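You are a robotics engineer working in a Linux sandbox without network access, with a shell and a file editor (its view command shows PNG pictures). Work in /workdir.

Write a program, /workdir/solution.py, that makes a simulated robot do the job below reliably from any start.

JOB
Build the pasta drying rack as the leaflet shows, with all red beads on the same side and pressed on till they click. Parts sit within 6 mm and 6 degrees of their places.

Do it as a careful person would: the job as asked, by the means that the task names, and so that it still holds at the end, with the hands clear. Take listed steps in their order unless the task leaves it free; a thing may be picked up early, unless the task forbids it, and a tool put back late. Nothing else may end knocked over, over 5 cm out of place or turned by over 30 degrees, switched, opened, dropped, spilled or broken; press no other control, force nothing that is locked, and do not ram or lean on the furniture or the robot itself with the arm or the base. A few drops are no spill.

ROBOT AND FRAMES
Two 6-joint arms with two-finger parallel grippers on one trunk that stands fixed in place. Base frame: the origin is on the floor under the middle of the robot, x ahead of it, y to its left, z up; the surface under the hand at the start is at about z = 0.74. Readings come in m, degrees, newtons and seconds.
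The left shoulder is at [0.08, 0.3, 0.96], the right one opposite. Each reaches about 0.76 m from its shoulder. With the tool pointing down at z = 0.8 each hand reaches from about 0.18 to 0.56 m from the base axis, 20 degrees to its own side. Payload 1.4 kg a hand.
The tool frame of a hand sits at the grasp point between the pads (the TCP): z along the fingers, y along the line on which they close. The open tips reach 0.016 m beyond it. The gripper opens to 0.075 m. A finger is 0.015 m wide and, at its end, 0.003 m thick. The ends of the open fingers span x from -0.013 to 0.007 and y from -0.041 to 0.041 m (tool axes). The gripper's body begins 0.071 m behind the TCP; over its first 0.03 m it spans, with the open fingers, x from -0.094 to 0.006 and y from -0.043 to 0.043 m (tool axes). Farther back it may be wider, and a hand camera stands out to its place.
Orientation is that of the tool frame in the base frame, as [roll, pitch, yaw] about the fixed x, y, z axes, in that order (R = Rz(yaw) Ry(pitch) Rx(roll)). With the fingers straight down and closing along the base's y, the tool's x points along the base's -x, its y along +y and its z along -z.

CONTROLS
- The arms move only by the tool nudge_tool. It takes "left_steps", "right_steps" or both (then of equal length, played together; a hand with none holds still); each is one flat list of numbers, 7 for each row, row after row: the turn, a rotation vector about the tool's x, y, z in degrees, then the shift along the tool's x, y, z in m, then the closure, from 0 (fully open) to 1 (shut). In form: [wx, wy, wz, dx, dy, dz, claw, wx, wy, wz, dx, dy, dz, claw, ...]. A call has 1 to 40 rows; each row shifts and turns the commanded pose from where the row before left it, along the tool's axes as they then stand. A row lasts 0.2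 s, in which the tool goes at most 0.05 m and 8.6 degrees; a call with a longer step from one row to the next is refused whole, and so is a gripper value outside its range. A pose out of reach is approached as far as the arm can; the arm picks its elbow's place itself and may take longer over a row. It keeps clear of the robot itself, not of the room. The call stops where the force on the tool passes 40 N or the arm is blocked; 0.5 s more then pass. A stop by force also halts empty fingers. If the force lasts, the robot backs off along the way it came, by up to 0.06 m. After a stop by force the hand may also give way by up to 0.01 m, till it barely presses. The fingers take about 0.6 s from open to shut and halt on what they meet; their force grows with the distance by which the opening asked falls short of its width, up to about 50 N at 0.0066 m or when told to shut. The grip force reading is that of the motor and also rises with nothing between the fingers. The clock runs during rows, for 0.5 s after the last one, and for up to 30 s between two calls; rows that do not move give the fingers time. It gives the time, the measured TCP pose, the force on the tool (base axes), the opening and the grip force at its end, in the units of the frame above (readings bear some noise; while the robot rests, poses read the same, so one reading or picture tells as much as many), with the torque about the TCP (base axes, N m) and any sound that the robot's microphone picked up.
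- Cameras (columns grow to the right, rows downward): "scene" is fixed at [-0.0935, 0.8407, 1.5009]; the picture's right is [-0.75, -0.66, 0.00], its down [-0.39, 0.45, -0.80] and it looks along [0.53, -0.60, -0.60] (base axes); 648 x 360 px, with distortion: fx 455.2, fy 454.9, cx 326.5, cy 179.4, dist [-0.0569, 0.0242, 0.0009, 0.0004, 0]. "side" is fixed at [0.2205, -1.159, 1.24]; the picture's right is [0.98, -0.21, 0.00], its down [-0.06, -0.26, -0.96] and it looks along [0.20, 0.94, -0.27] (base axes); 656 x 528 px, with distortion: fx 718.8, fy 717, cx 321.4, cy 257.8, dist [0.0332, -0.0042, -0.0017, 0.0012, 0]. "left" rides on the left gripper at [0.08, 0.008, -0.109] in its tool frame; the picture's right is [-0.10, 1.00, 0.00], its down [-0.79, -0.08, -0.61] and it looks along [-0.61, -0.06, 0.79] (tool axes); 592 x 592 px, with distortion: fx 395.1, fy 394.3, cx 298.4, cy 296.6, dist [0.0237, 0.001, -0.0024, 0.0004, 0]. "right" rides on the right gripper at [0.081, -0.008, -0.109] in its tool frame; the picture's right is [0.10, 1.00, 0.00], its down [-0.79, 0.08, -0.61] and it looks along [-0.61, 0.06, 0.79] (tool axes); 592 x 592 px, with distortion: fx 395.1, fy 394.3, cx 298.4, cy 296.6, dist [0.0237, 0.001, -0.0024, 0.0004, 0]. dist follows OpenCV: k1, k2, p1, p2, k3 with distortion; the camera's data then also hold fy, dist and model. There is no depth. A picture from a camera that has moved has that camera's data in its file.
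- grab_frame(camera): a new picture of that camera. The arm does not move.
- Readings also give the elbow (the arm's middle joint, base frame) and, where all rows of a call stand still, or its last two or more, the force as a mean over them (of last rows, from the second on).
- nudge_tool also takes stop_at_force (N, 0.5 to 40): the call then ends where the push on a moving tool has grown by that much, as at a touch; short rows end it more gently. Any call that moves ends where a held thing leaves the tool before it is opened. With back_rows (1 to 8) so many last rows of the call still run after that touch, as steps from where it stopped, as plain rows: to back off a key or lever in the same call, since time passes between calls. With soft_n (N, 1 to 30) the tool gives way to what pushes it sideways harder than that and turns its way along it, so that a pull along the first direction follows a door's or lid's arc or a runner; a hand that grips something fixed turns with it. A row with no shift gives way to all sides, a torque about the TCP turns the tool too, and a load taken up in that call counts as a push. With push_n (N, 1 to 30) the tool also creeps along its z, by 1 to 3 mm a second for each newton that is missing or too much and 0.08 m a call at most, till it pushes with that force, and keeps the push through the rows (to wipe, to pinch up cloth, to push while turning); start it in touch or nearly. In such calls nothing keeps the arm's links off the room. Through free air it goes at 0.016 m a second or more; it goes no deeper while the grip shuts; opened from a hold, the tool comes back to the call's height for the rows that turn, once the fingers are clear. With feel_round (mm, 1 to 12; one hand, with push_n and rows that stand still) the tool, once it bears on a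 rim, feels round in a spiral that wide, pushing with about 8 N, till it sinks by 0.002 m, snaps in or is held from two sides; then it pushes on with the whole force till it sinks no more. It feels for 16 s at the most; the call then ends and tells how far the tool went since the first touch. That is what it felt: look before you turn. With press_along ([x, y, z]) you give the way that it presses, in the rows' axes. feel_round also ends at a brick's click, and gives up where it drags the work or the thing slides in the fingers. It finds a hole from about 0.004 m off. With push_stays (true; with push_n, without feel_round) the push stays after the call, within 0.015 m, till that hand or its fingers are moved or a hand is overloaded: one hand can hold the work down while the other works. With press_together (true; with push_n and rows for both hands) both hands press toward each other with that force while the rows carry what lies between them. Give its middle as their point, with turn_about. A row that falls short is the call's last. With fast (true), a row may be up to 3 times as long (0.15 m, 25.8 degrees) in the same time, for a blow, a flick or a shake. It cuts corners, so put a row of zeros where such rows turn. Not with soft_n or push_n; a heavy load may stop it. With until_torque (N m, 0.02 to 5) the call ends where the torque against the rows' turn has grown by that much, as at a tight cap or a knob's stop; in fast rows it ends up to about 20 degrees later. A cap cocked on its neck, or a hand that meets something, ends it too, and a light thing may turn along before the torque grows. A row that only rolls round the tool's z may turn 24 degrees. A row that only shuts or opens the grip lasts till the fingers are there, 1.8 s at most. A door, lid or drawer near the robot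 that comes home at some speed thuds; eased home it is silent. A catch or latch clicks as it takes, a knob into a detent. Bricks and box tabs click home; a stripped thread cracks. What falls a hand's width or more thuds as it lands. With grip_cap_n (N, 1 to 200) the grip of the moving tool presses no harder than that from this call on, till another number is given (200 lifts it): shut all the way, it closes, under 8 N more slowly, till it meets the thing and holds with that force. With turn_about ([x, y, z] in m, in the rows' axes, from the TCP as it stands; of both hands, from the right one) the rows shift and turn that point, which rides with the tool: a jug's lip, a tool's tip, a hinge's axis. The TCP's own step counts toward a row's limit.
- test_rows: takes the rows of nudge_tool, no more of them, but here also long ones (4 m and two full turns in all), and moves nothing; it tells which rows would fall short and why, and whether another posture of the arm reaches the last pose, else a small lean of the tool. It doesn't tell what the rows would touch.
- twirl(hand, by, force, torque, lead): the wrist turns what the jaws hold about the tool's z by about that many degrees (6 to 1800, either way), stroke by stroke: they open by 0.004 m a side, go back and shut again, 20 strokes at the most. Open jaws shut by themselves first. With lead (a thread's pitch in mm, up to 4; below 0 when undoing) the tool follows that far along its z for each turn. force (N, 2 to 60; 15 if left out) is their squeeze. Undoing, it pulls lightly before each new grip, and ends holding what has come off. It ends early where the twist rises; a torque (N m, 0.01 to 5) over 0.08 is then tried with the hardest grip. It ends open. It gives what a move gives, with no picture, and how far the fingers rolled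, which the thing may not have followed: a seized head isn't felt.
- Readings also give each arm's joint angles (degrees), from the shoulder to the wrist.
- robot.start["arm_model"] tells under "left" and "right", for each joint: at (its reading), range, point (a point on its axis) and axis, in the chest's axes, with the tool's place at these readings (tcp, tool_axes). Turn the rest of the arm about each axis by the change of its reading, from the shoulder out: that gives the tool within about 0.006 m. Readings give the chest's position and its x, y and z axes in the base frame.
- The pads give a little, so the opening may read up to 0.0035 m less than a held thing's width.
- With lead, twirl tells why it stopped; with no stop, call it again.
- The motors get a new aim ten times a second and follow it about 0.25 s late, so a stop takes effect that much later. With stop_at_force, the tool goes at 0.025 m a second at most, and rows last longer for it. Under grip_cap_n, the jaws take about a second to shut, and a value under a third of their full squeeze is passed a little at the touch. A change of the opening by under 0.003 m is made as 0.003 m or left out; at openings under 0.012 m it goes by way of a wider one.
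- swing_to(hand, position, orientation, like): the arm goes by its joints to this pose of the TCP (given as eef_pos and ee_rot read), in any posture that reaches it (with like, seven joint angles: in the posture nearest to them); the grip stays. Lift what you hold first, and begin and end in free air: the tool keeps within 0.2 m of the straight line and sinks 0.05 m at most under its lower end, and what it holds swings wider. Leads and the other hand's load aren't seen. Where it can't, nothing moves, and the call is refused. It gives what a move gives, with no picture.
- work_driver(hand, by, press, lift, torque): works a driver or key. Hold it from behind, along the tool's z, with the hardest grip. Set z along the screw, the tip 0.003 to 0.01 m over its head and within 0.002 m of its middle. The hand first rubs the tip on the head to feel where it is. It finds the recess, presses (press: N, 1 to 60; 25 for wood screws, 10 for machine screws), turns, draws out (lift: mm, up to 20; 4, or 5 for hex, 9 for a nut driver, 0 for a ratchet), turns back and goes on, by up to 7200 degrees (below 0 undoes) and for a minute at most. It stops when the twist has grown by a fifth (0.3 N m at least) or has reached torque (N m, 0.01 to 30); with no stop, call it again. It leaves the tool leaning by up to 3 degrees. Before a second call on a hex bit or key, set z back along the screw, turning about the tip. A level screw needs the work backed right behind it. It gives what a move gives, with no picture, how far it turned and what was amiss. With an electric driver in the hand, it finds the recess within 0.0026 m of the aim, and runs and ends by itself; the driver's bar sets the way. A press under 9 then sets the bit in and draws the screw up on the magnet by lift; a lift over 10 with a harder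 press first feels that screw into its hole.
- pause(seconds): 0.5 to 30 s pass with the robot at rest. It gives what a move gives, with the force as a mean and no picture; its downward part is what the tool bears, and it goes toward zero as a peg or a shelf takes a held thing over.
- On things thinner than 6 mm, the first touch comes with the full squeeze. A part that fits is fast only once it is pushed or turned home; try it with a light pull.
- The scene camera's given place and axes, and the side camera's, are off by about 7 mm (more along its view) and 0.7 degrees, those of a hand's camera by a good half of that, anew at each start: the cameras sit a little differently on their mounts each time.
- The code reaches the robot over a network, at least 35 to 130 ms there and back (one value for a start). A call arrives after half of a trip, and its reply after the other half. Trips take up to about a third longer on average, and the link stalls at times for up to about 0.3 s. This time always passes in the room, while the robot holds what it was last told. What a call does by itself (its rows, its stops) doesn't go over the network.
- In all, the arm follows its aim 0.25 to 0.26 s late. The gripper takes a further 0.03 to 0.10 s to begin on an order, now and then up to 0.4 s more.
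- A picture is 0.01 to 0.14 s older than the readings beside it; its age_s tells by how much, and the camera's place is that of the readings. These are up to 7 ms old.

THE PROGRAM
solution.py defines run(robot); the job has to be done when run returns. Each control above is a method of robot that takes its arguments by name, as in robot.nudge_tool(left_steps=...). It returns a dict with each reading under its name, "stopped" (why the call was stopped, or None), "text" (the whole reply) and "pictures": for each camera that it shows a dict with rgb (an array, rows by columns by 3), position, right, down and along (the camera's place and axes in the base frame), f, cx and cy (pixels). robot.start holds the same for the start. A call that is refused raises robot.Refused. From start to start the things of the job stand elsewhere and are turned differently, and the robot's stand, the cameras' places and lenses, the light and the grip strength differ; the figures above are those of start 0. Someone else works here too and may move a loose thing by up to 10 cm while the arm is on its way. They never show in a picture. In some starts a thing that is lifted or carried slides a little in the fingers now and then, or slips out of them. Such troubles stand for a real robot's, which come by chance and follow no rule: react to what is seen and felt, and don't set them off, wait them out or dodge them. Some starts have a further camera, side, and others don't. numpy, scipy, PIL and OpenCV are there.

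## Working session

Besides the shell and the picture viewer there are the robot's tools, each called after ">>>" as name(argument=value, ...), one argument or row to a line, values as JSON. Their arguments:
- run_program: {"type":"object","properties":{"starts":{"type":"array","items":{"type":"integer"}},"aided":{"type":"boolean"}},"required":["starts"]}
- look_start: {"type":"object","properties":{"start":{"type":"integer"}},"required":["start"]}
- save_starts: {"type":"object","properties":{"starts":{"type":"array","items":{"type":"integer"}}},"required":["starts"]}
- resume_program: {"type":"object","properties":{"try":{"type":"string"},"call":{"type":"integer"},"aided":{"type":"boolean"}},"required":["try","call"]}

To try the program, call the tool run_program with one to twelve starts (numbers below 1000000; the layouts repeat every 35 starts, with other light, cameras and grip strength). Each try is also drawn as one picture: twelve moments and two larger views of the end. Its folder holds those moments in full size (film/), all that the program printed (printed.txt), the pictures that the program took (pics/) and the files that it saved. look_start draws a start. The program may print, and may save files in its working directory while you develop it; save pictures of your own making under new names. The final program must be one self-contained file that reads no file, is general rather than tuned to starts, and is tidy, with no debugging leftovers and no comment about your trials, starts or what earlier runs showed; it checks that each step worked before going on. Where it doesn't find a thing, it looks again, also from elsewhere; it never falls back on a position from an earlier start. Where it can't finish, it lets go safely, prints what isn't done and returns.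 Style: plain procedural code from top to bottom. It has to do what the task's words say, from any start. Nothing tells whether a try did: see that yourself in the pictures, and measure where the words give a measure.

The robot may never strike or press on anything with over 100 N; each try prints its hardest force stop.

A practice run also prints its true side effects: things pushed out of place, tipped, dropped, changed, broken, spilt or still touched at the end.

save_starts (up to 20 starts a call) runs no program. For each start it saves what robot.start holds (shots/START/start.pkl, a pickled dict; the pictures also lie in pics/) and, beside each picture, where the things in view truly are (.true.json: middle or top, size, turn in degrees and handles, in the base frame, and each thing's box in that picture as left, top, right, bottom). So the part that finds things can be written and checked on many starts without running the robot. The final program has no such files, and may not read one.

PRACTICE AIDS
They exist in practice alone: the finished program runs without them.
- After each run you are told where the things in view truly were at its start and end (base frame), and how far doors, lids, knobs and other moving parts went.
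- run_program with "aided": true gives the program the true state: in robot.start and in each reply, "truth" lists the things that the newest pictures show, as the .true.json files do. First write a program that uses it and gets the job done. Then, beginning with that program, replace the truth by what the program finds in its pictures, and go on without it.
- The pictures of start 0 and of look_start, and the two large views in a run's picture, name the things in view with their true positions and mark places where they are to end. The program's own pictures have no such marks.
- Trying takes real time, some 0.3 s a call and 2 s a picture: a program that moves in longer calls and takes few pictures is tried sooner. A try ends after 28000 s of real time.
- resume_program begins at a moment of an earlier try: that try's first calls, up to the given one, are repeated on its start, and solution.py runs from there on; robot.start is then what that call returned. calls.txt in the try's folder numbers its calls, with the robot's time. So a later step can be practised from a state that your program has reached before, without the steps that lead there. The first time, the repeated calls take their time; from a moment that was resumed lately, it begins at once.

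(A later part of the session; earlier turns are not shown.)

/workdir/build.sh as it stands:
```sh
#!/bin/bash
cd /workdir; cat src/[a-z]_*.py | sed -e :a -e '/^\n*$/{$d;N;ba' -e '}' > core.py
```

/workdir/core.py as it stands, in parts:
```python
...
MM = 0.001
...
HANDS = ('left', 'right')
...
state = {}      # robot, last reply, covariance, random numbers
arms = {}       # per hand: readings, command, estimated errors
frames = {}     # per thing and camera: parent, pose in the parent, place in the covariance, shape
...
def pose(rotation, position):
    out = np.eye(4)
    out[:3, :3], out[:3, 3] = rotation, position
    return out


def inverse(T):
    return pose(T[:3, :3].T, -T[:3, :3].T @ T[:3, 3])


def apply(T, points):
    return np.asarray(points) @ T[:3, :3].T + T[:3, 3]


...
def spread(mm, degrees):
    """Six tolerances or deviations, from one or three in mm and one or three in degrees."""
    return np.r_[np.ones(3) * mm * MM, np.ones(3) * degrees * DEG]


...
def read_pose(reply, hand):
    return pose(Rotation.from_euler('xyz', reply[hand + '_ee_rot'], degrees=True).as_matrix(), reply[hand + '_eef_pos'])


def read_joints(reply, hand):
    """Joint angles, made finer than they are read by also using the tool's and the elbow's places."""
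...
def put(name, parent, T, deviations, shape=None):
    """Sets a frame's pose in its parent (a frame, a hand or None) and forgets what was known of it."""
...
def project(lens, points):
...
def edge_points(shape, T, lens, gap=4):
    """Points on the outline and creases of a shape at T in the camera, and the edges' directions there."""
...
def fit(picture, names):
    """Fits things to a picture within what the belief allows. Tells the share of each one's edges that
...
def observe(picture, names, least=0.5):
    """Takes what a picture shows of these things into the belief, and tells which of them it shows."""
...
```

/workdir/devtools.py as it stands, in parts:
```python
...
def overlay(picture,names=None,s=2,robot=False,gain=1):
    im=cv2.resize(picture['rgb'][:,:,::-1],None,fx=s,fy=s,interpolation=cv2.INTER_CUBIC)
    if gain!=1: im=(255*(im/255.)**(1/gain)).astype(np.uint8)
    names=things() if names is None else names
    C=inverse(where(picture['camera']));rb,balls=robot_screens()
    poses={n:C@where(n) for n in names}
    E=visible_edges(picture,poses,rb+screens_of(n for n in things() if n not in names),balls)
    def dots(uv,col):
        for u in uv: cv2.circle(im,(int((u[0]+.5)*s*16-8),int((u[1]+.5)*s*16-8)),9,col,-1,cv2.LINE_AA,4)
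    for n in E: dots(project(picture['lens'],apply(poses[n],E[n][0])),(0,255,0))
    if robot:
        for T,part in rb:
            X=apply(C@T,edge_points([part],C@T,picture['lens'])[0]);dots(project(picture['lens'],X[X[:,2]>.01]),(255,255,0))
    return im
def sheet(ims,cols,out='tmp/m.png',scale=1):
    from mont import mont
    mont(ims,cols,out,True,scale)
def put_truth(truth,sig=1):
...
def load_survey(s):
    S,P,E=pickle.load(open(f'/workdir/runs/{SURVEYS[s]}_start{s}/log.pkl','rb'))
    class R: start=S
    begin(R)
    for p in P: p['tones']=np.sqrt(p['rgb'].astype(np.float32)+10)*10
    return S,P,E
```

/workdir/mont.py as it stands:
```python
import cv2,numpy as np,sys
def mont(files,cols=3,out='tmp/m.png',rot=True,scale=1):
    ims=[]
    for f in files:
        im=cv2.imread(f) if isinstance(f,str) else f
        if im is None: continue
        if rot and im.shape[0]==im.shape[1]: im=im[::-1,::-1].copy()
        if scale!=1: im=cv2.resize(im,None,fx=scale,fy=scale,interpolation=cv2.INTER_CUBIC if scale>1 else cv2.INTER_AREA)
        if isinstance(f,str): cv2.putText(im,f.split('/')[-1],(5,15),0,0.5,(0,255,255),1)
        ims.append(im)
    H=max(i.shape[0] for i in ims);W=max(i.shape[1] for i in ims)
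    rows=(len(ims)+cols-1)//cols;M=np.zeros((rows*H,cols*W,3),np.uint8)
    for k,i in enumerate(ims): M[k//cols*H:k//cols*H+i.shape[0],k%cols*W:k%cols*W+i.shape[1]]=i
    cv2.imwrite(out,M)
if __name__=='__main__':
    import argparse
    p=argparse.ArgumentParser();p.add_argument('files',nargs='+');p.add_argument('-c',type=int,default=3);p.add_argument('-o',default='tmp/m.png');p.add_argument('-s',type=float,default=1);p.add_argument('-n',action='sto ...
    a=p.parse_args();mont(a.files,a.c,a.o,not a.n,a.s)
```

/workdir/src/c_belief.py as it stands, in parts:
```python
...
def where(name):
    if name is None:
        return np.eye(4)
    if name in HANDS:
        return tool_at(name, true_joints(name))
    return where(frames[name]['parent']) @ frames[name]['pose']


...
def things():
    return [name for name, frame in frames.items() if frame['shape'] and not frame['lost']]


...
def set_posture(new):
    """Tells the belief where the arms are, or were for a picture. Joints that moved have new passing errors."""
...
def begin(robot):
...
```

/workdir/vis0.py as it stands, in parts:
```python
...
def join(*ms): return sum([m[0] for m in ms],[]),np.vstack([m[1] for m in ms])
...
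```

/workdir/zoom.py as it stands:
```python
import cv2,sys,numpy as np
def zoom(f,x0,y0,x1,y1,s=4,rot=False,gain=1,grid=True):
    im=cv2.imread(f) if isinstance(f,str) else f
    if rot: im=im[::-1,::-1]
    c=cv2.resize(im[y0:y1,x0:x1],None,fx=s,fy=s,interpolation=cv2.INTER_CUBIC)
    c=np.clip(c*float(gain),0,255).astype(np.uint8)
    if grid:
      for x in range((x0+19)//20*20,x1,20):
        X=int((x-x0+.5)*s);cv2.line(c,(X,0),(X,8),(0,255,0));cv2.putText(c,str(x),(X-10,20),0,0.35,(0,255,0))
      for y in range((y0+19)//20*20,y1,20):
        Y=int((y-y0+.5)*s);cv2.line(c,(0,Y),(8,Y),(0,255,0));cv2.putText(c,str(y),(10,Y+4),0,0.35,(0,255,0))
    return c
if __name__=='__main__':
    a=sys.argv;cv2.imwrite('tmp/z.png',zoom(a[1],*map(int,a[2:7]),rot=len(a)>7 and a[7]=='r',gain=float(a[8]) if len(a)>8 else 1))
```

View /workdir/tmp/m.png

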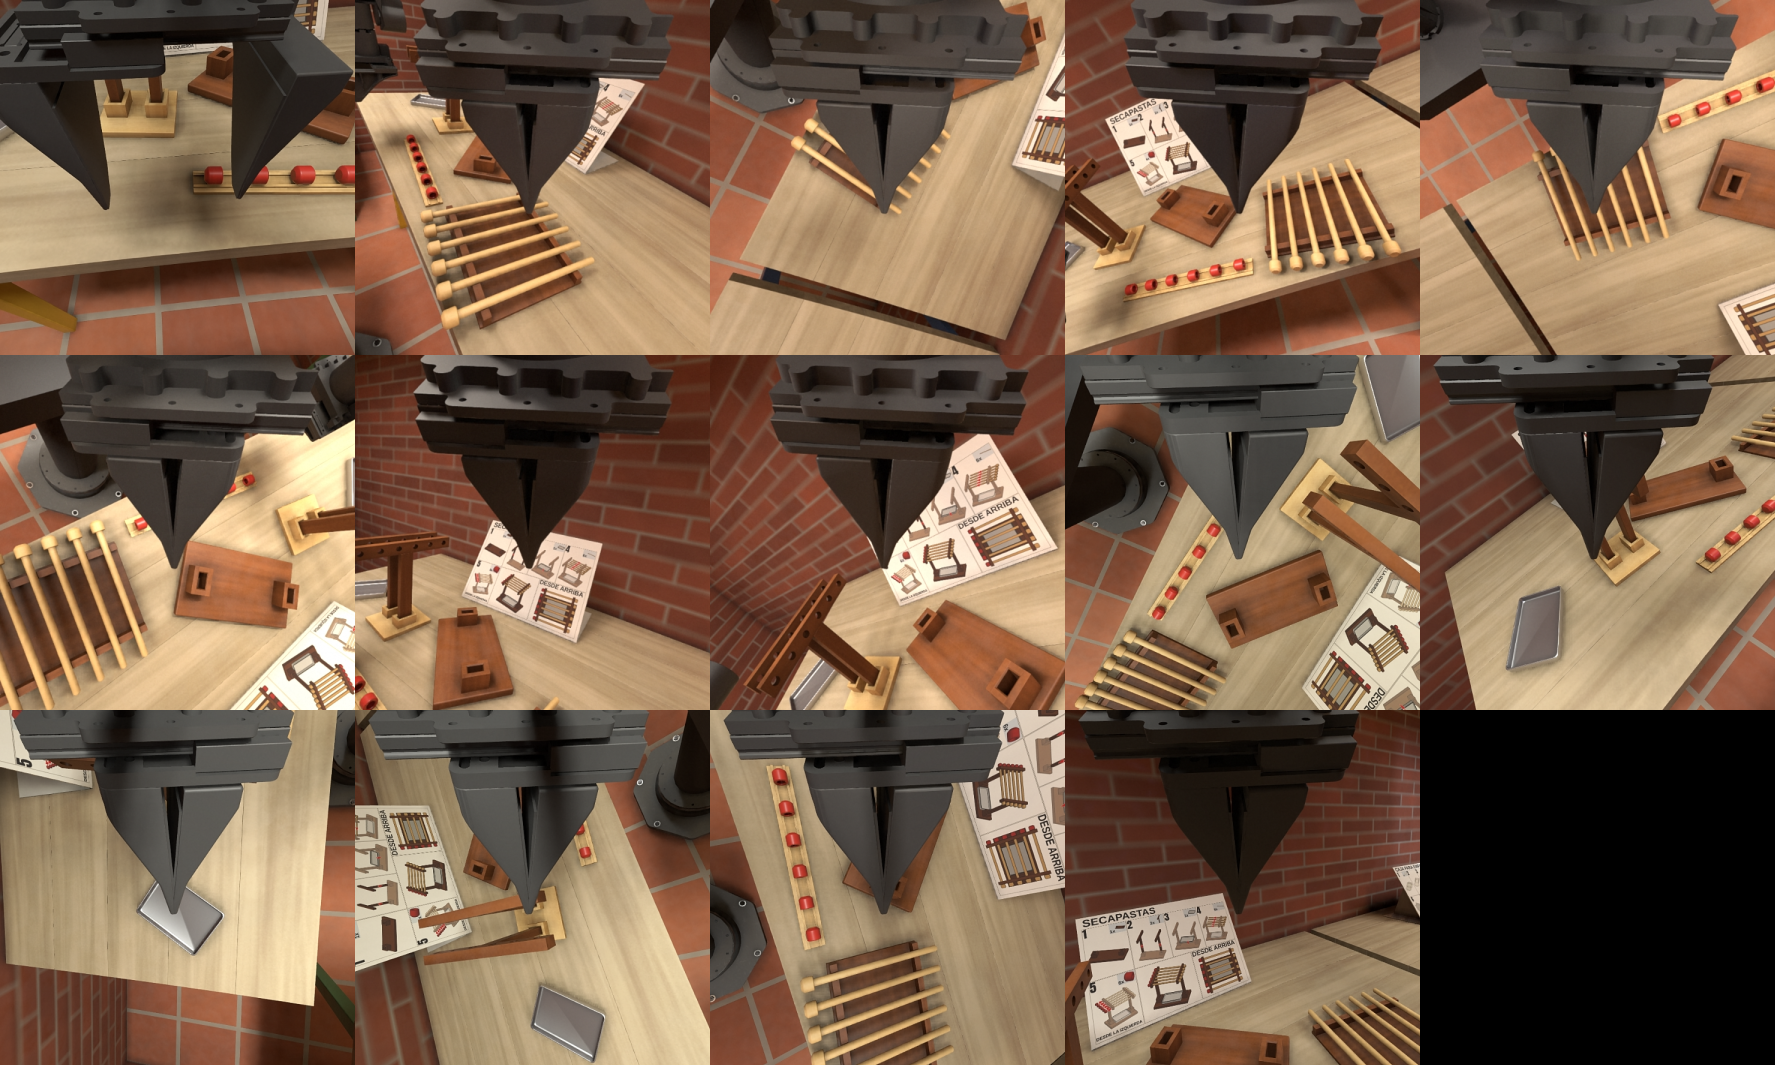

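```bash
cd /workdir && ./build.sh && cat > t.py <<'EOF'
from devtools import *
import time,sys
s=int(sys.argv[1])
S,P,E=load_survey(s)
put_truth(S['truth'],.5)
ims=[]
order=[7,8,6,5,3,4,9,10,11,12,13,14,15,16]
for k in order:
    p=P[k];set_posture(p['posture']);t=time.time()
    sh,_,_=fit(p,['foot'])
    g=observe(p,['foot'])
    t1=time.time()-t
    sh2,_,_=fit(p,things())
    g2=observe(p,things())
    print(k,p['camera'][:5],g,round(t1,2),round(time.time()-t,2),' '.join('%s:%.2f/%d'%(n[0]+n[-1],*v) for n,v in sh2.items()))
    ims.append(overlay(p,s=1,robot=True))
for h in HANDS: print(arms[h]['errors'])
sheet(ims[:12],4,scale=.8)
EOF
python t.py 0
```

```text
7 right ['foot'] 0.15 0.48 ft:0.71/249 ty:0.64/25 u0:0.62/29 u1:0.68/63 r0:0.88/127 r1:0.76/127 r2:0.80/127 r3:0.72/126 r4:0.62/88 r5:0.68/22 b0:0.85/26 b5:0.80/20
8 right ['foot'] 0.1 0.26 ft:0.69/207 ty:0.77/30 u0:0.72/109 u1:0.71/207 r0:0.78/9 b1:0.80/10 b2:0.63/19
6 right ['foot'] 0.08 0.27 ft:0.60/141 r0:0.97/66 r1:0.85/54 r2:0.80/41 r3:0.77/35 r4:0.86/72 r5:0.76/106 b2:0.67/24 b3:0.67/9 b4:0.61/28
5 right ['foot'] 0.09 0.47 ft:0.75/186 ty:0.75/16 u0:0.45/71 u1:0.72/145 r0:0.86/71 r1:0.84/80 r2:0.82/84 r3:0.74/84 r4:0.75/83 r5:0.75/83 b0:0.65/23 b1:0.71/24 b2:0.56/25 b3:0.54/26 b4:0.58/26 b5:0.78/27
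3 right ['foot'] 0.03 0.34 ft:0.64/59 ty:0.11/38 u0:0.38/24 u1:0.24/21 r0:0.45/75 r1:0.67/79 r2:0.46/112 r3:0.48/122 r4:0.13/124 r5:0.05/130 b0:0.17/18 b1:0.63/19 b2:0.18/22 b3:0.46/24 b4:0.23/26 b5:0.18/28
4 right [] 0.01 0.14 r4:0.79/43 r5:0.87/82
9 right ['foot'] 0.11 0.29 ft:0.70/234 ty:0.97/40 u0:0.59/172 u1:0.70/297
10 left  ['foot'] 0.17 0.5 ft:0.80/271 ty:0.62/21 u0:0.53/203 u1:0.67/245 r0:0.82/88 r1:0.56/82 r2:0.53/79 r3:0.53/60 r4:0.49/39 r5:0.73/15 b2:0.94/18 b3:0.94/17 b4:0.75/16 b5:0.81/16
11 left  ['foot'] 0.08 0.33 ft:0.82/129 ty:0.40/133 u0:0.47/17 u1:0.60/35 r0:0.54/26 r1:0.65/20 r2:0.86/14 r3:0.88/8 b0:0.82/17 b1:1.00/16 b2:0.80/15 b3:0.67/9
12 left  [] 0.01 0.17 ty:0.69/91
13 left  ['foot'] 0.03 0.24 ft:0.87/83 ty:0.48/120 u0:0.59/264 u1:0.77/179 b0:0.69/13
14 left  ['foot'] 0.02 0.21 ft:0.90/39 r0:0.75/123 r1:0.85/119 r2:0.88/115 r3:0.84/106 r4:0.97/60 r5:0.56/25 b1:0.74/31 b2:0.77/31 b3:0.84/31 b4:0.95/20 b5:0.85/20
15 left  ['foot'] 0.07 0.25 ft:0.76/159 u1:0.73/91 r0:0.84/44 r1:0.89/47 r2:0.76/49 r3:0.76/45 r4:0.73/37 r5:0.64/28
16 scene ['foot'] 0.05 0.23 ft:0.81/31 ty:0.60/77 u0:0.82/142 u1:0.78/133 r0:0.77/22 r1:0.58/24 r2:0.65/26 r3:0.75/28 r4:0.79/29 r5:0.61/33 b0:0.75/8 b5:0.50/8
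[-0.38 -0.2   0.28 -1.15  0.88 -0.51 -0.    0.   -0.   -0.01  0.03  0.06  0.02 -0.16]
[ 0.88  0.49 -0.36  0.07 -2.33 -1.9  -0.   -0.   -0.    0.    0.    0.    0.02  0.19]
```

View /workdir/tmp/m.png

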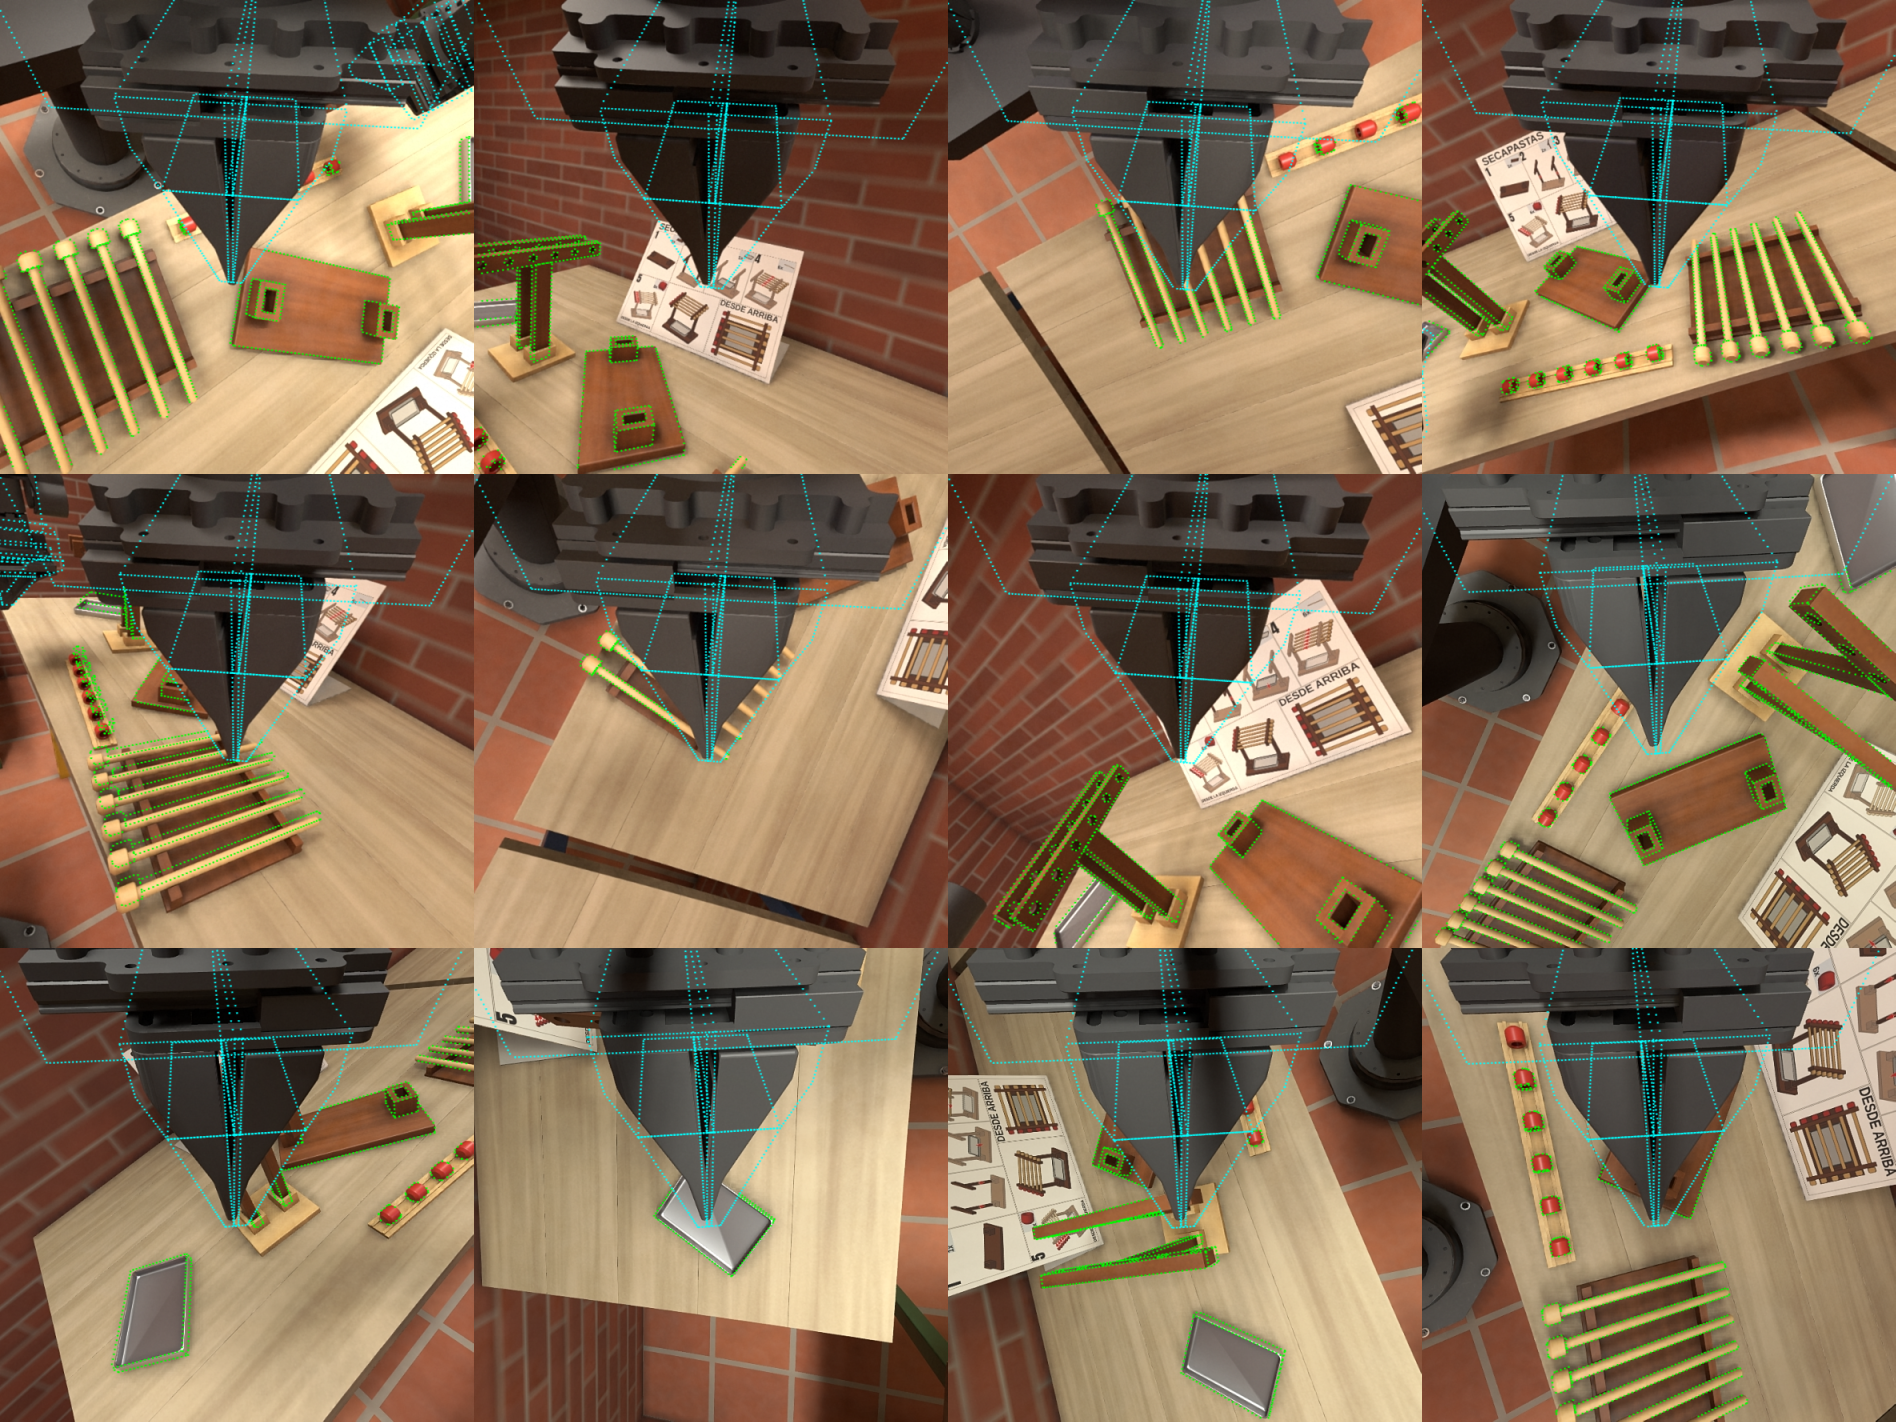

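```bash
cd /workdir && python mont.py runs/005_start1/v*.png -c 8 -s .38; ls runs/005_start1 | head -80 | tr '\n' ' '; cat survey.py | head -60
```

```text
calls.txt film film.png log.pkl pics printed.txt solution.py v00.png v01.png v02.png v03.png v04.png v05.png v06.png v07.png v08.png v09.png v10.png v11.png v12.png v13.png v14.png v15.png v16.png v17.png v18.png v19.png v20.png v21.png v22.png v23.png v24.png v25.png v26.png v27.png v28.png import json,glob,os,pickle
import numpy as np
for s in sorted(int(x) for x in os.listdir('shots')):
    if not os.path.exists(f'shots/{s}/start.pkl'): continue
    d=pickle.load(open(f'shots/{s}/start.pkl','rb'))
    th={}
    for f in glob.glob(f'shots/{s}/pics/*.true.json'):
        for t in json.load(open(f))['things']:
            th[(t['name'],tuple(t['centre']))]=t
    by={}
    for (n,c),t in th.items(): by.setdefault(n,[]).append(t)
    print('START',s,list(d['pictures']),d['left_eef_pos'],d['right_eef_pos'],d['chest position'],'scene',d['pictures']['scene']['position'], d['pictures']['scene']['f'],d['pictures']['left']['f'])
    for n,ts in sorted(by.items()):
        ts.sort(key=lambda t:t['centre'][1])
        print('   ',n,len(ts),ts[0]['size'],ts[0]['centre'],ts[-1]['centre'] if len(ts)>1 else '',[int(t['yaw']) for t in ts])
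```

View /workdir/tmp/m.png

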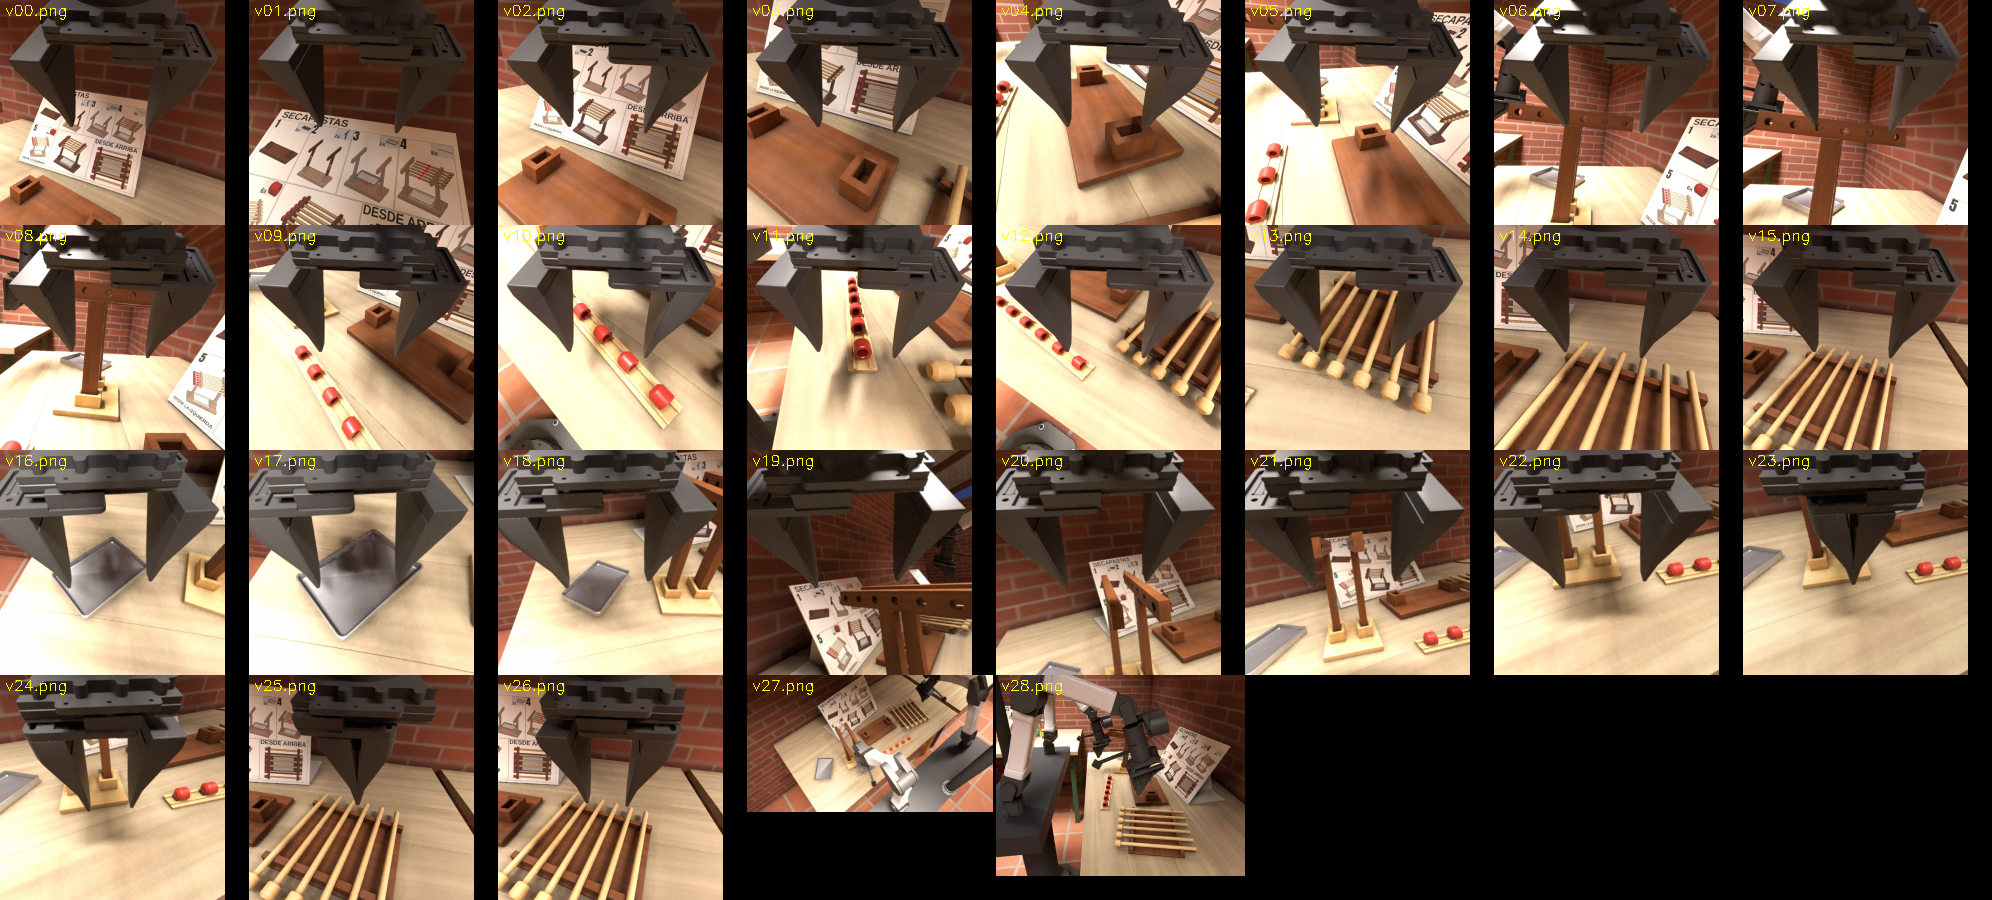

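```bash
cd /workdir && tail -30 runs/005_start1/solution.py | cut -c1-220; python -c "
import pickle
L=pickle.load(open('runs/005_start1/log.pkl','rb'));print(type(L),len(L));x=L[3] if isinstance(L,list) else L
print({k:type(v) for k,v in x.items()} if isinstance(x,dict) else [type(a) for a in x])"
```

```text
import sys
sys.path.insert(0,'/workdir')
from dev import *
def run(robot):
    d=Dev(robot)
    d.go('left',T_(Rz(20)@DOWN,[0.27,0.45,0.93]))
    d.go('right',T_(Ry(-20)@DOWN,[0.40,-0.3,1.0]))
    for p,yaw,pit in [([0.5,-0.15,1.05],20,-40),([0.62,-0.05,1.05],15,-50),([0.68,-0.08,1.0],10,-55),([0.66,0.0,1.0],15,-60),([0.55,-0.05,0.95],20,-30),([0.57,-0.1,0.86],20,-20),([0.54,-0.13,0.85],60,-20),([0.5,0.0,0.9],
        if d.go('right',T_(Rz(yaw)@Ry(pit)@DOWN,p)): d.snap('right')
    for p,yaw,pit in [([0.42,0.47,0.88],20,0),([0.47,0.49,0.82],20,0),([0.40,0.47,0.95],0,-20),([0.48,0.43,1.02],-50,-60),([0.35,0.35,1.05],-10,-50),([0.3,0.3,0.95],-10,-50),([0.35,0.28,0.85],-10,-20)]:
        if d.go('left',T_(Rz(yaw)@Ry(pit)@DOWN,p)): d.snap('left')
    d.grip('left',1);d.snap('left');d.grip('left',0.5);d.snap('left')
    d.grip('right',1);d.snap('right');d.grip('right',0.5);d.snap('right')
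    d.snap('scene');d.snap('side')
    d.save()
<class 'list'> 29
{'cam': <class 'str'>, 'pic': <class 'dict'>, 'truth': <class 'list'>, 'r': <class 'dict'>, 'cmd': <class 'dict'>}
```

```bash
cd /workdir && cat >> devtools.py <<'EOF'

def load_close():
    L=pickle.load(open('/workdir/runs/005_start1/log.pkl','rb'))
    S=dict(L[0]['r']);S['pictures']={}
    S['pictures']={'right':L[0]['pic']}
    S2=dict(L[16]['r']);S2['pictures']={'left':L[16]['pic']}
    class R: start=S
    begin(R)
    pic=L[16]['pic'];u,_,v=np.linalg.svd(np.column_stack([pic['right'],pic['down'],pic['along']]))
    state['lenses']['left']=state['lenses']['right']
    put('left camera','left',inverse(read_pose(S2,'left'))@pose(u@v,pic['position']),spread(3,.4))
    P=[]
    for x in L[:27]:
        P.append({'camera':x['cam']+' camera','lens':state['lenses'][x['cam']],'rgb':x['pic']['rgb'],'tones':np.sqrt(x['pic']['rgb'].astype(np.float32)+10)*10,
          'posture':{h:(read_joints(x['r'],h),np.zeros(6),x['r'][h+'_width']) for h in HANDS}})
    return L[27]['truth'],P
def crop(picture,name,s=4,pad=12,gain=1,names=None,box=None,dots=True):
    T=inverse(where(picture['camera']))@where(name)
    X=edge_points(frames[name]['shape'],T,picture['lens'])[0]
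    if box is not None: X=np.array(box)*MM
    uv=project(picture['lens'],apply(T,X));a=np.maximum(uv.min(0)-pad,0).astype(int);b=np.minimum(uv.max(0)+pad,picture['lens']['size']).astype(int)
    im=overlay(picture,names if dots else [],s,gain=gain)[a[1]*s:b[1]*s,a[0]*s:b[0]*s]
    return im[::-1,::-1].copy() if picture['camera'][0] in 'lr' else im
EOF
sed -i 's/E=visible_edges(picture,poses,rb+screens_of(n for n in things() if n not in names),balls)/E=visible_edges(picture,poses,rb+screens_of(n for n in things() if n not in names),balls) if names else {}/' devtools.py
cat > t.py <<'EOF'
from devtools import *
from mont import mont
truth,P=load_close();put_truth(truth,.5)
for k in [5,4,3,2,9,8,7,6,10,11,12,13,14,15,21,22,18,17,16,20,19]:
    p=P[k];set_posture(p['posture'])
    if k in(5,):observe(p,['foot'])
    sh2,_,_=fit(p,things());g2=observe(p,things())
    print(k,' '.join('%s:%.2f/%d'%(n[0]+n[-1],*v) for n,v in sh2.items()))
    if k==7: a=[crop(p,'upright 1',4,box=[[0,-120,150],[0,120,235],[0,-120,235],[0,120,150]],gain=1.6,dots=d) for d in (0,1)]
    if k==8: b=[crop(p,'upright 1',4,box=[[-50,-60,-12],[-50,60,-12],[50,60,-12],[0,0,50],[100,60,-12],[100,-60,-12]],dots=d) for d in (0,1)]
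mont(a,1,'tmp/m.png',False);mont(b,2,'tmp/z.png',False)
EOF
python t.py
```

```text
5 ft:0.91/253 ty:0.00/58 u0:0.49/45 u1:0.60/55 b0:0.65/43 b1:0.60/47 b2:0.48/42
4 ft:0.46/431 r0:0.94/17 b0:0.87/30 b1:0.44/18
3 ft:0.85/401 r0:0.51/82
2 ft:0.93/283
9 ft:0.66/305 b0:0.74/47 b1:0.75/51 b2:0.72/54 b3:0.71/55
8 ft:0.83/58 ty:0.05/81 u0:0.33/186 u1:0.34/350 b0:1.00/11
7 ty:0.21/61 u0:0.36/74 u1:0.20/411
6 ty:0.15/82 u0:0.32/98 u1:0.28/376
10 ft:0.66/41 b2:0.60/60 b3:0.37/65 b4:0.72/68 b5:0.77/43
11 ft:0.49/39 r0:0.54/54 r1:0.83/30 b1:0.85/13 b2:0.75/40 b3:0.59/51 b4:0.62/66 b5:0.61/79
12 ft:0.55/91 u1:0.13/15 r0:0.53/47 r1:0.88/17 r2:0.56/103 r3:0.53/97 r4:0.52/48 b0:0.88/16 b1:0.56/27 b2:0.75/24 b3:0.79/19 b4:0.90/10 b5:0.52/48
13 ft:0.73/15 r0:0.77/70 r1:0.58/104 r2:0.55/127 r3:0.52/126 r4:0.64/59 r5:0.46/94
14 ft:0.55/98 r0:0.53/146 r1:0.40/143 r2:0.35/136 r3:0.48/116 r4:0.49/108 r5:0.52/96
15 ft:0.61/128 r0:0.78/107 r1:0.64/132 r2:0.65/123 r3:0.49/114 r4:0.58/108 r5:0.48/101
21 ft:0.65/213 ty:0.72/88 u0:0.43/247 u1:0.50/258 r0:0.50/20 r1:0.25/16 b0:0.61/23 b1:0.57/21
22 ft:0.59/91 ty:0.96/48 u0:0.60/93 u1:0.47/133 b0:0.69/29 b1:0.50/26
18 ft:0.33/9 ty:0.21/183 u0:0.82/89 u1:0.74/96
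17 ty:0.13/188
16 ty:0.11/173 u0:0.76/55
20 ft:0.66/147 ty:0.69/29 u0:0.32/263 u1:0.60/294
19 ft:0.26/85 u0:0.43/399 u1:0.48/216 r0:0.52/42 r1:0.88/42 r2:0.95/22
```

View /workdir/tmp/m.png

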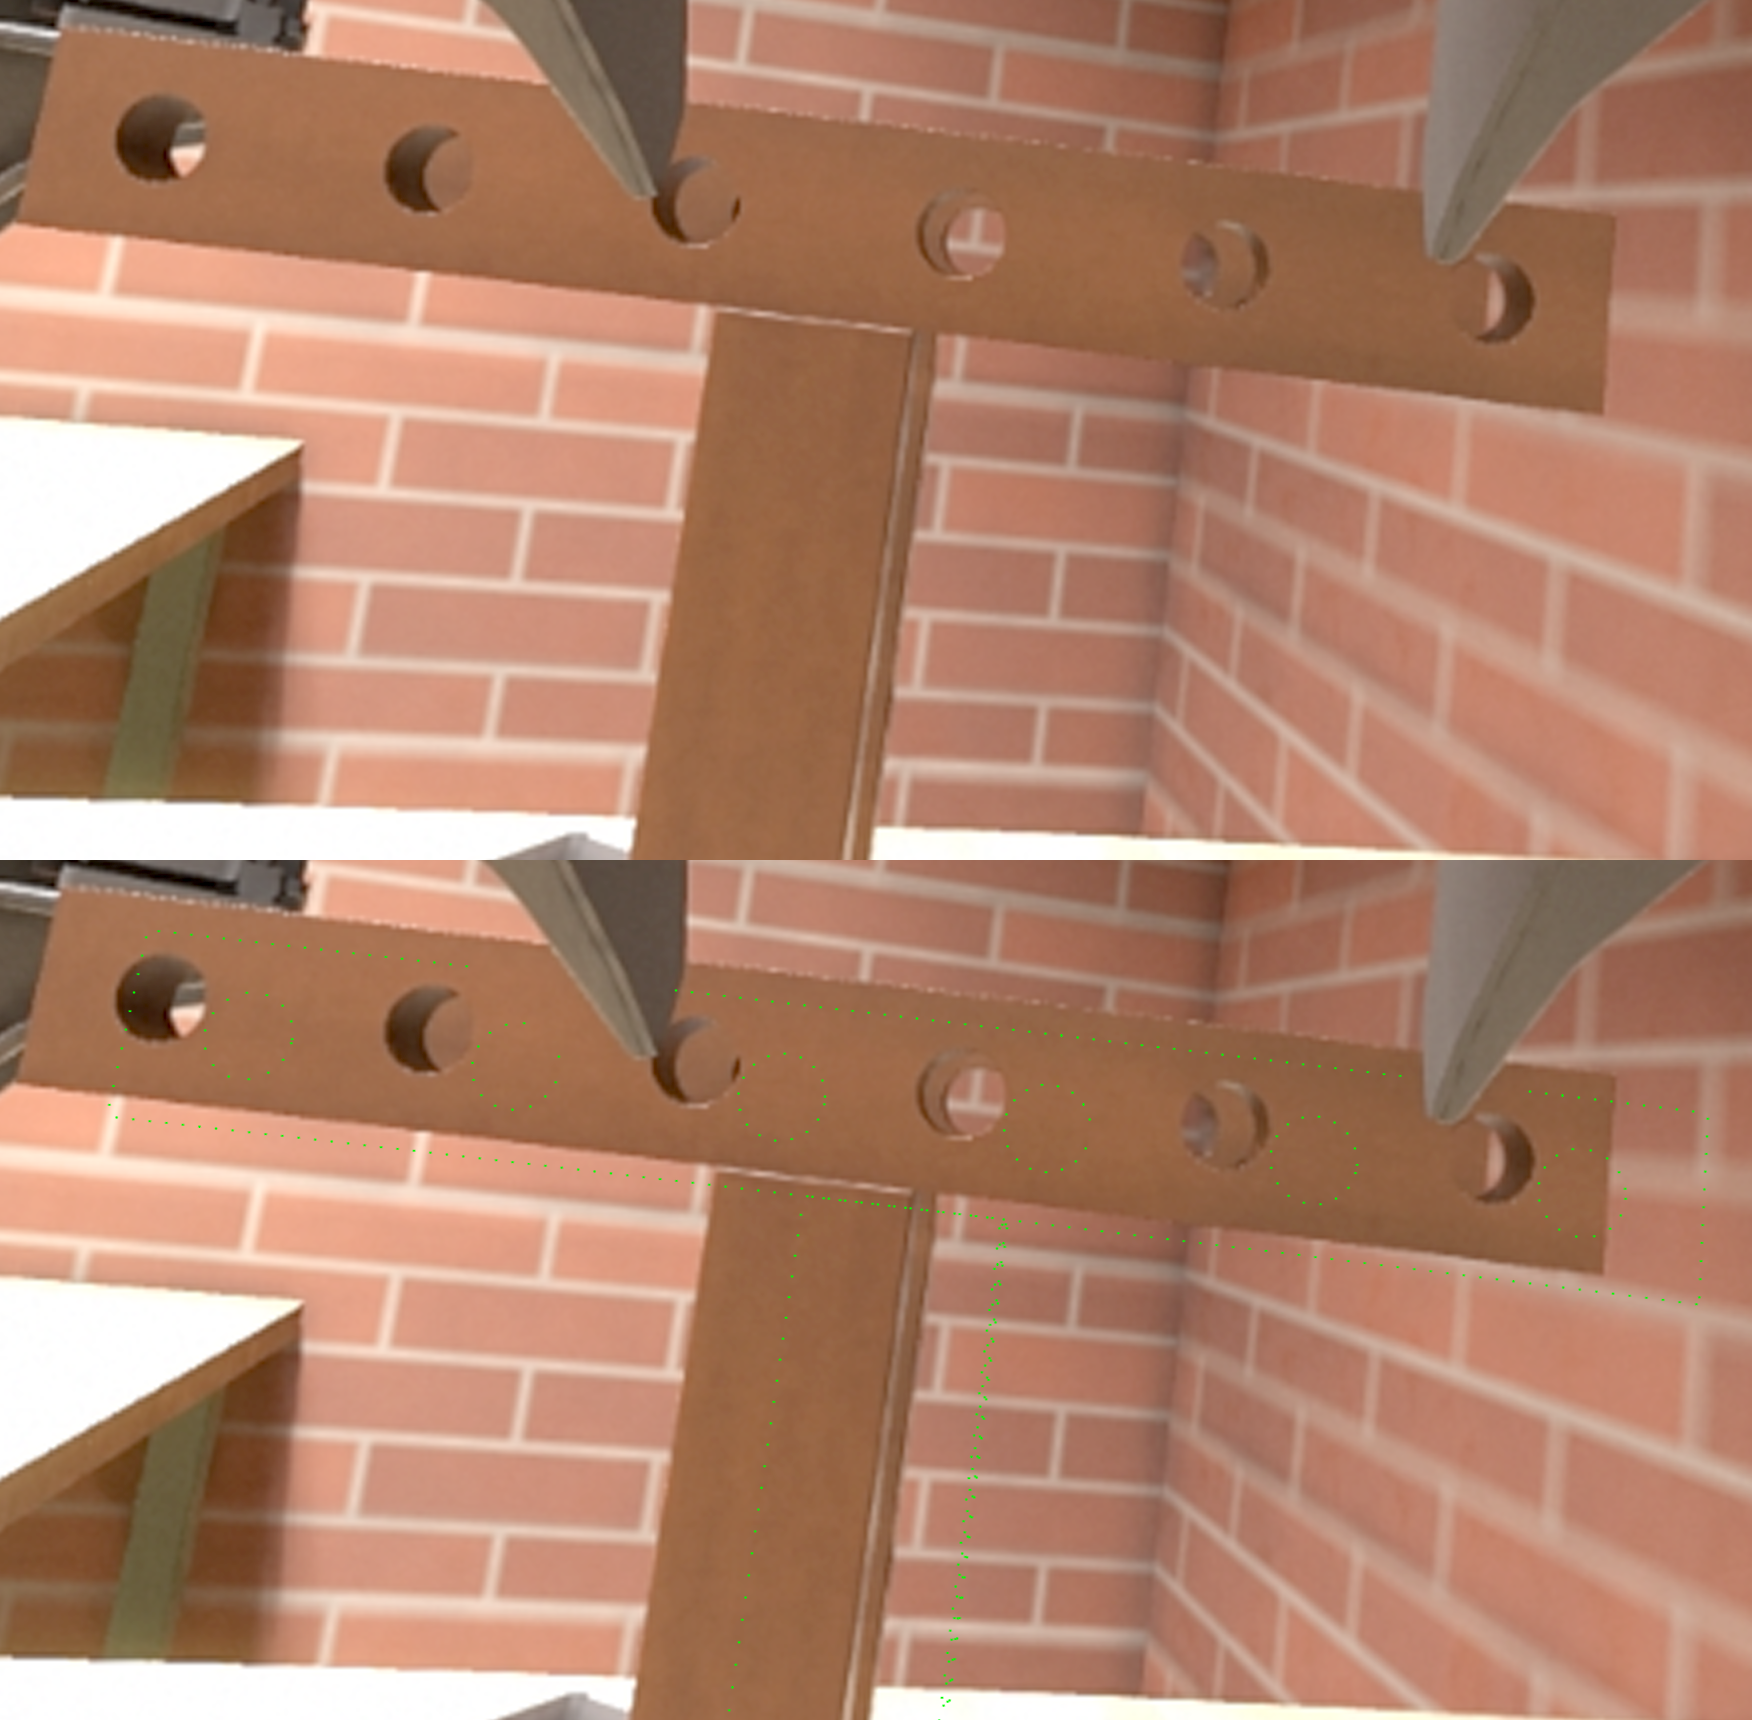

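```bash
cd /workdir && python -c "
from zoom import zoom;from mont import mont
d='runs/005_start1/v%02d.png'
mont([zoom(d%8,140,370,360,540,4,True,.9),zoom(d%21,170,400,390,570,4,True,.9),zoom(d%16,372,220,592,390,4,True,.9),zoom(d%18,372,260,592,430,4,True,.9)],2,'tmp/m.png',False)
"
```

```text
(no output)
```

View /workdir/tmp/m.png

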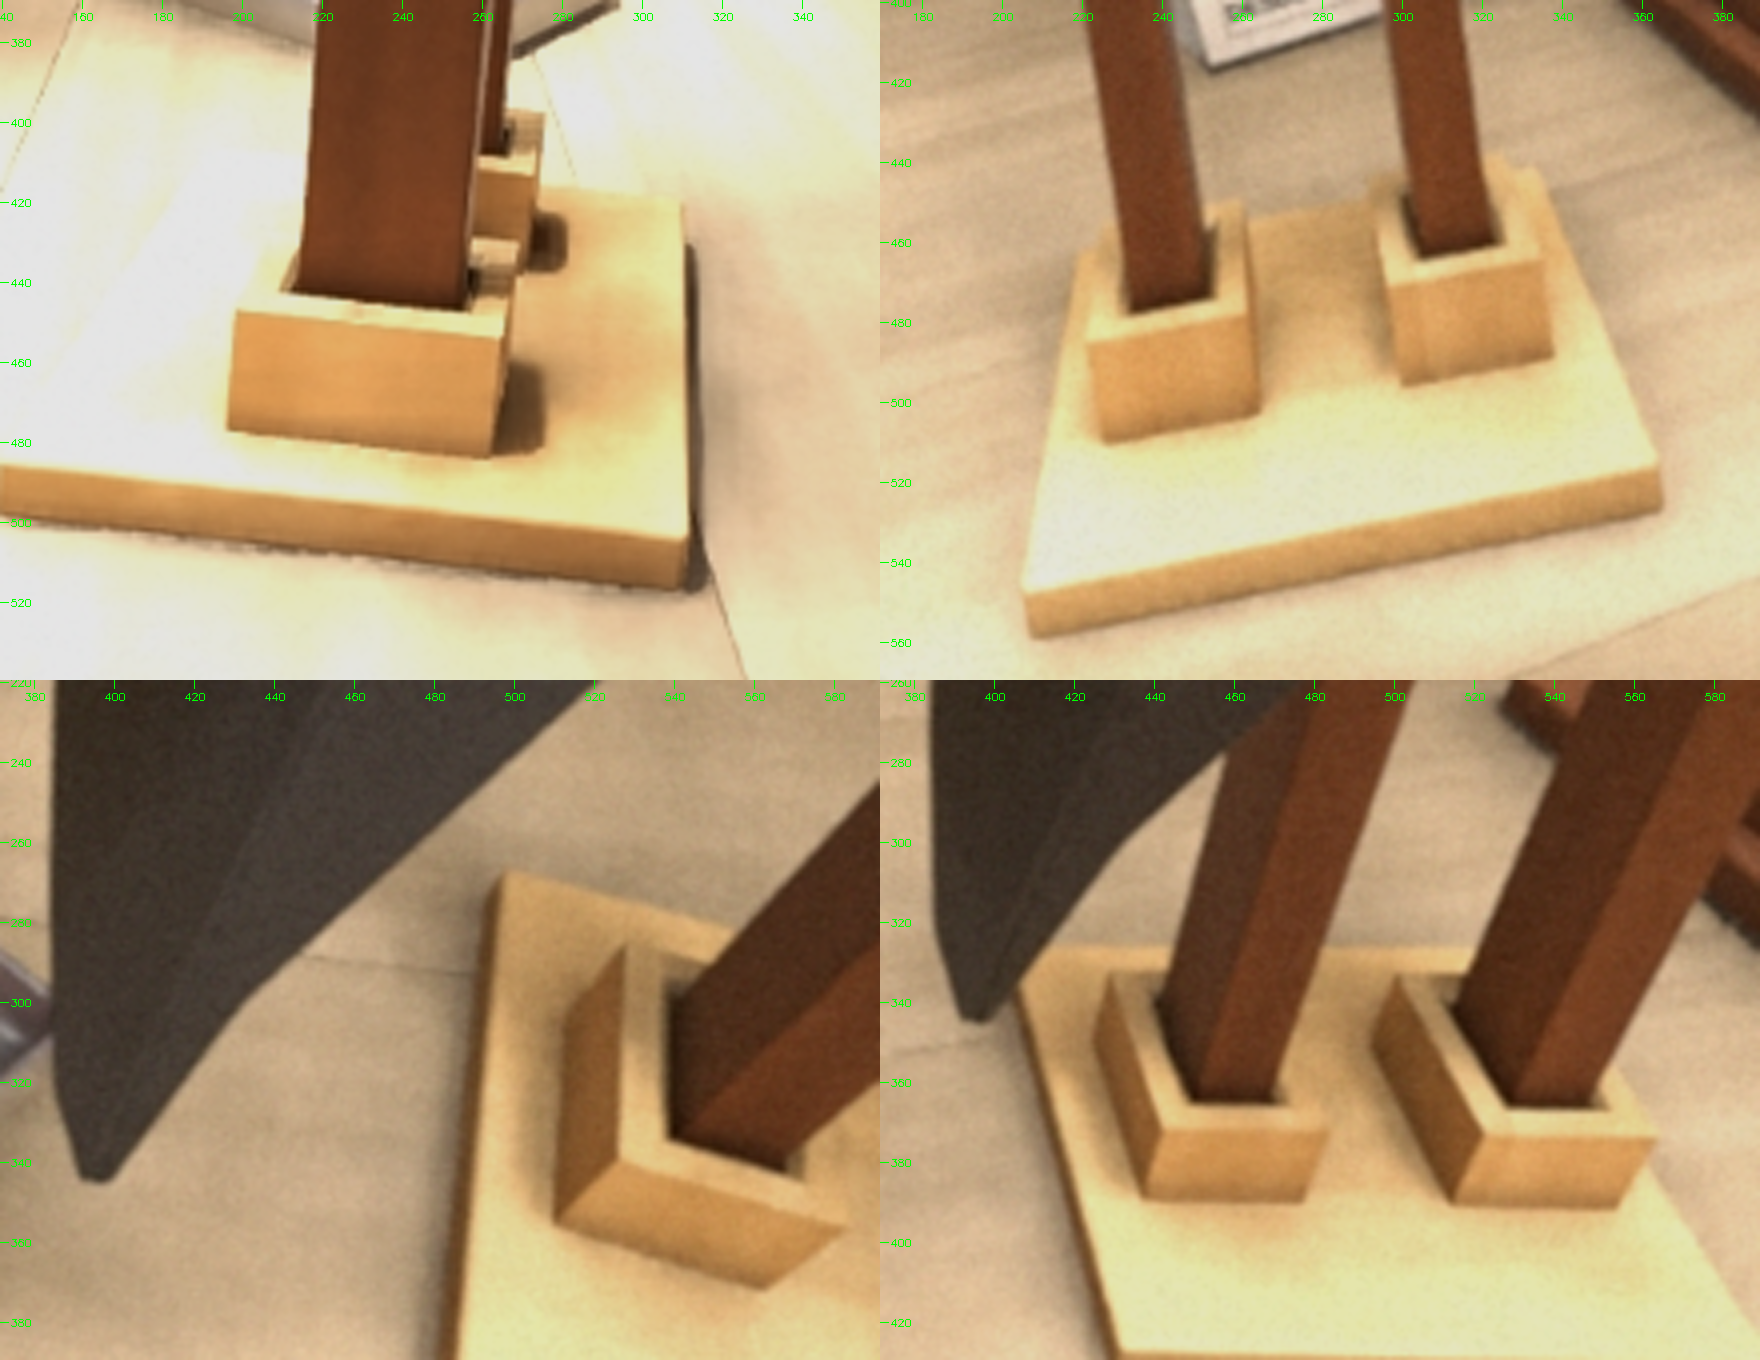

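```bash
cd /workdir && python -c "
from zoom import zoom;from mont import mont
d='runs/005_start1/v%02d.png'
mont([zoom(d%17,110,200,470,520,2,True,.9),zoom(d%15,50,272,410,592,2,True,1),zoom(d%13,130,200,490,520,2,True,1),zoom(d%10,200,250,500,560,2,True,.9)],2,'tmp/m.png',False)
"
```

```text
(no output)
```

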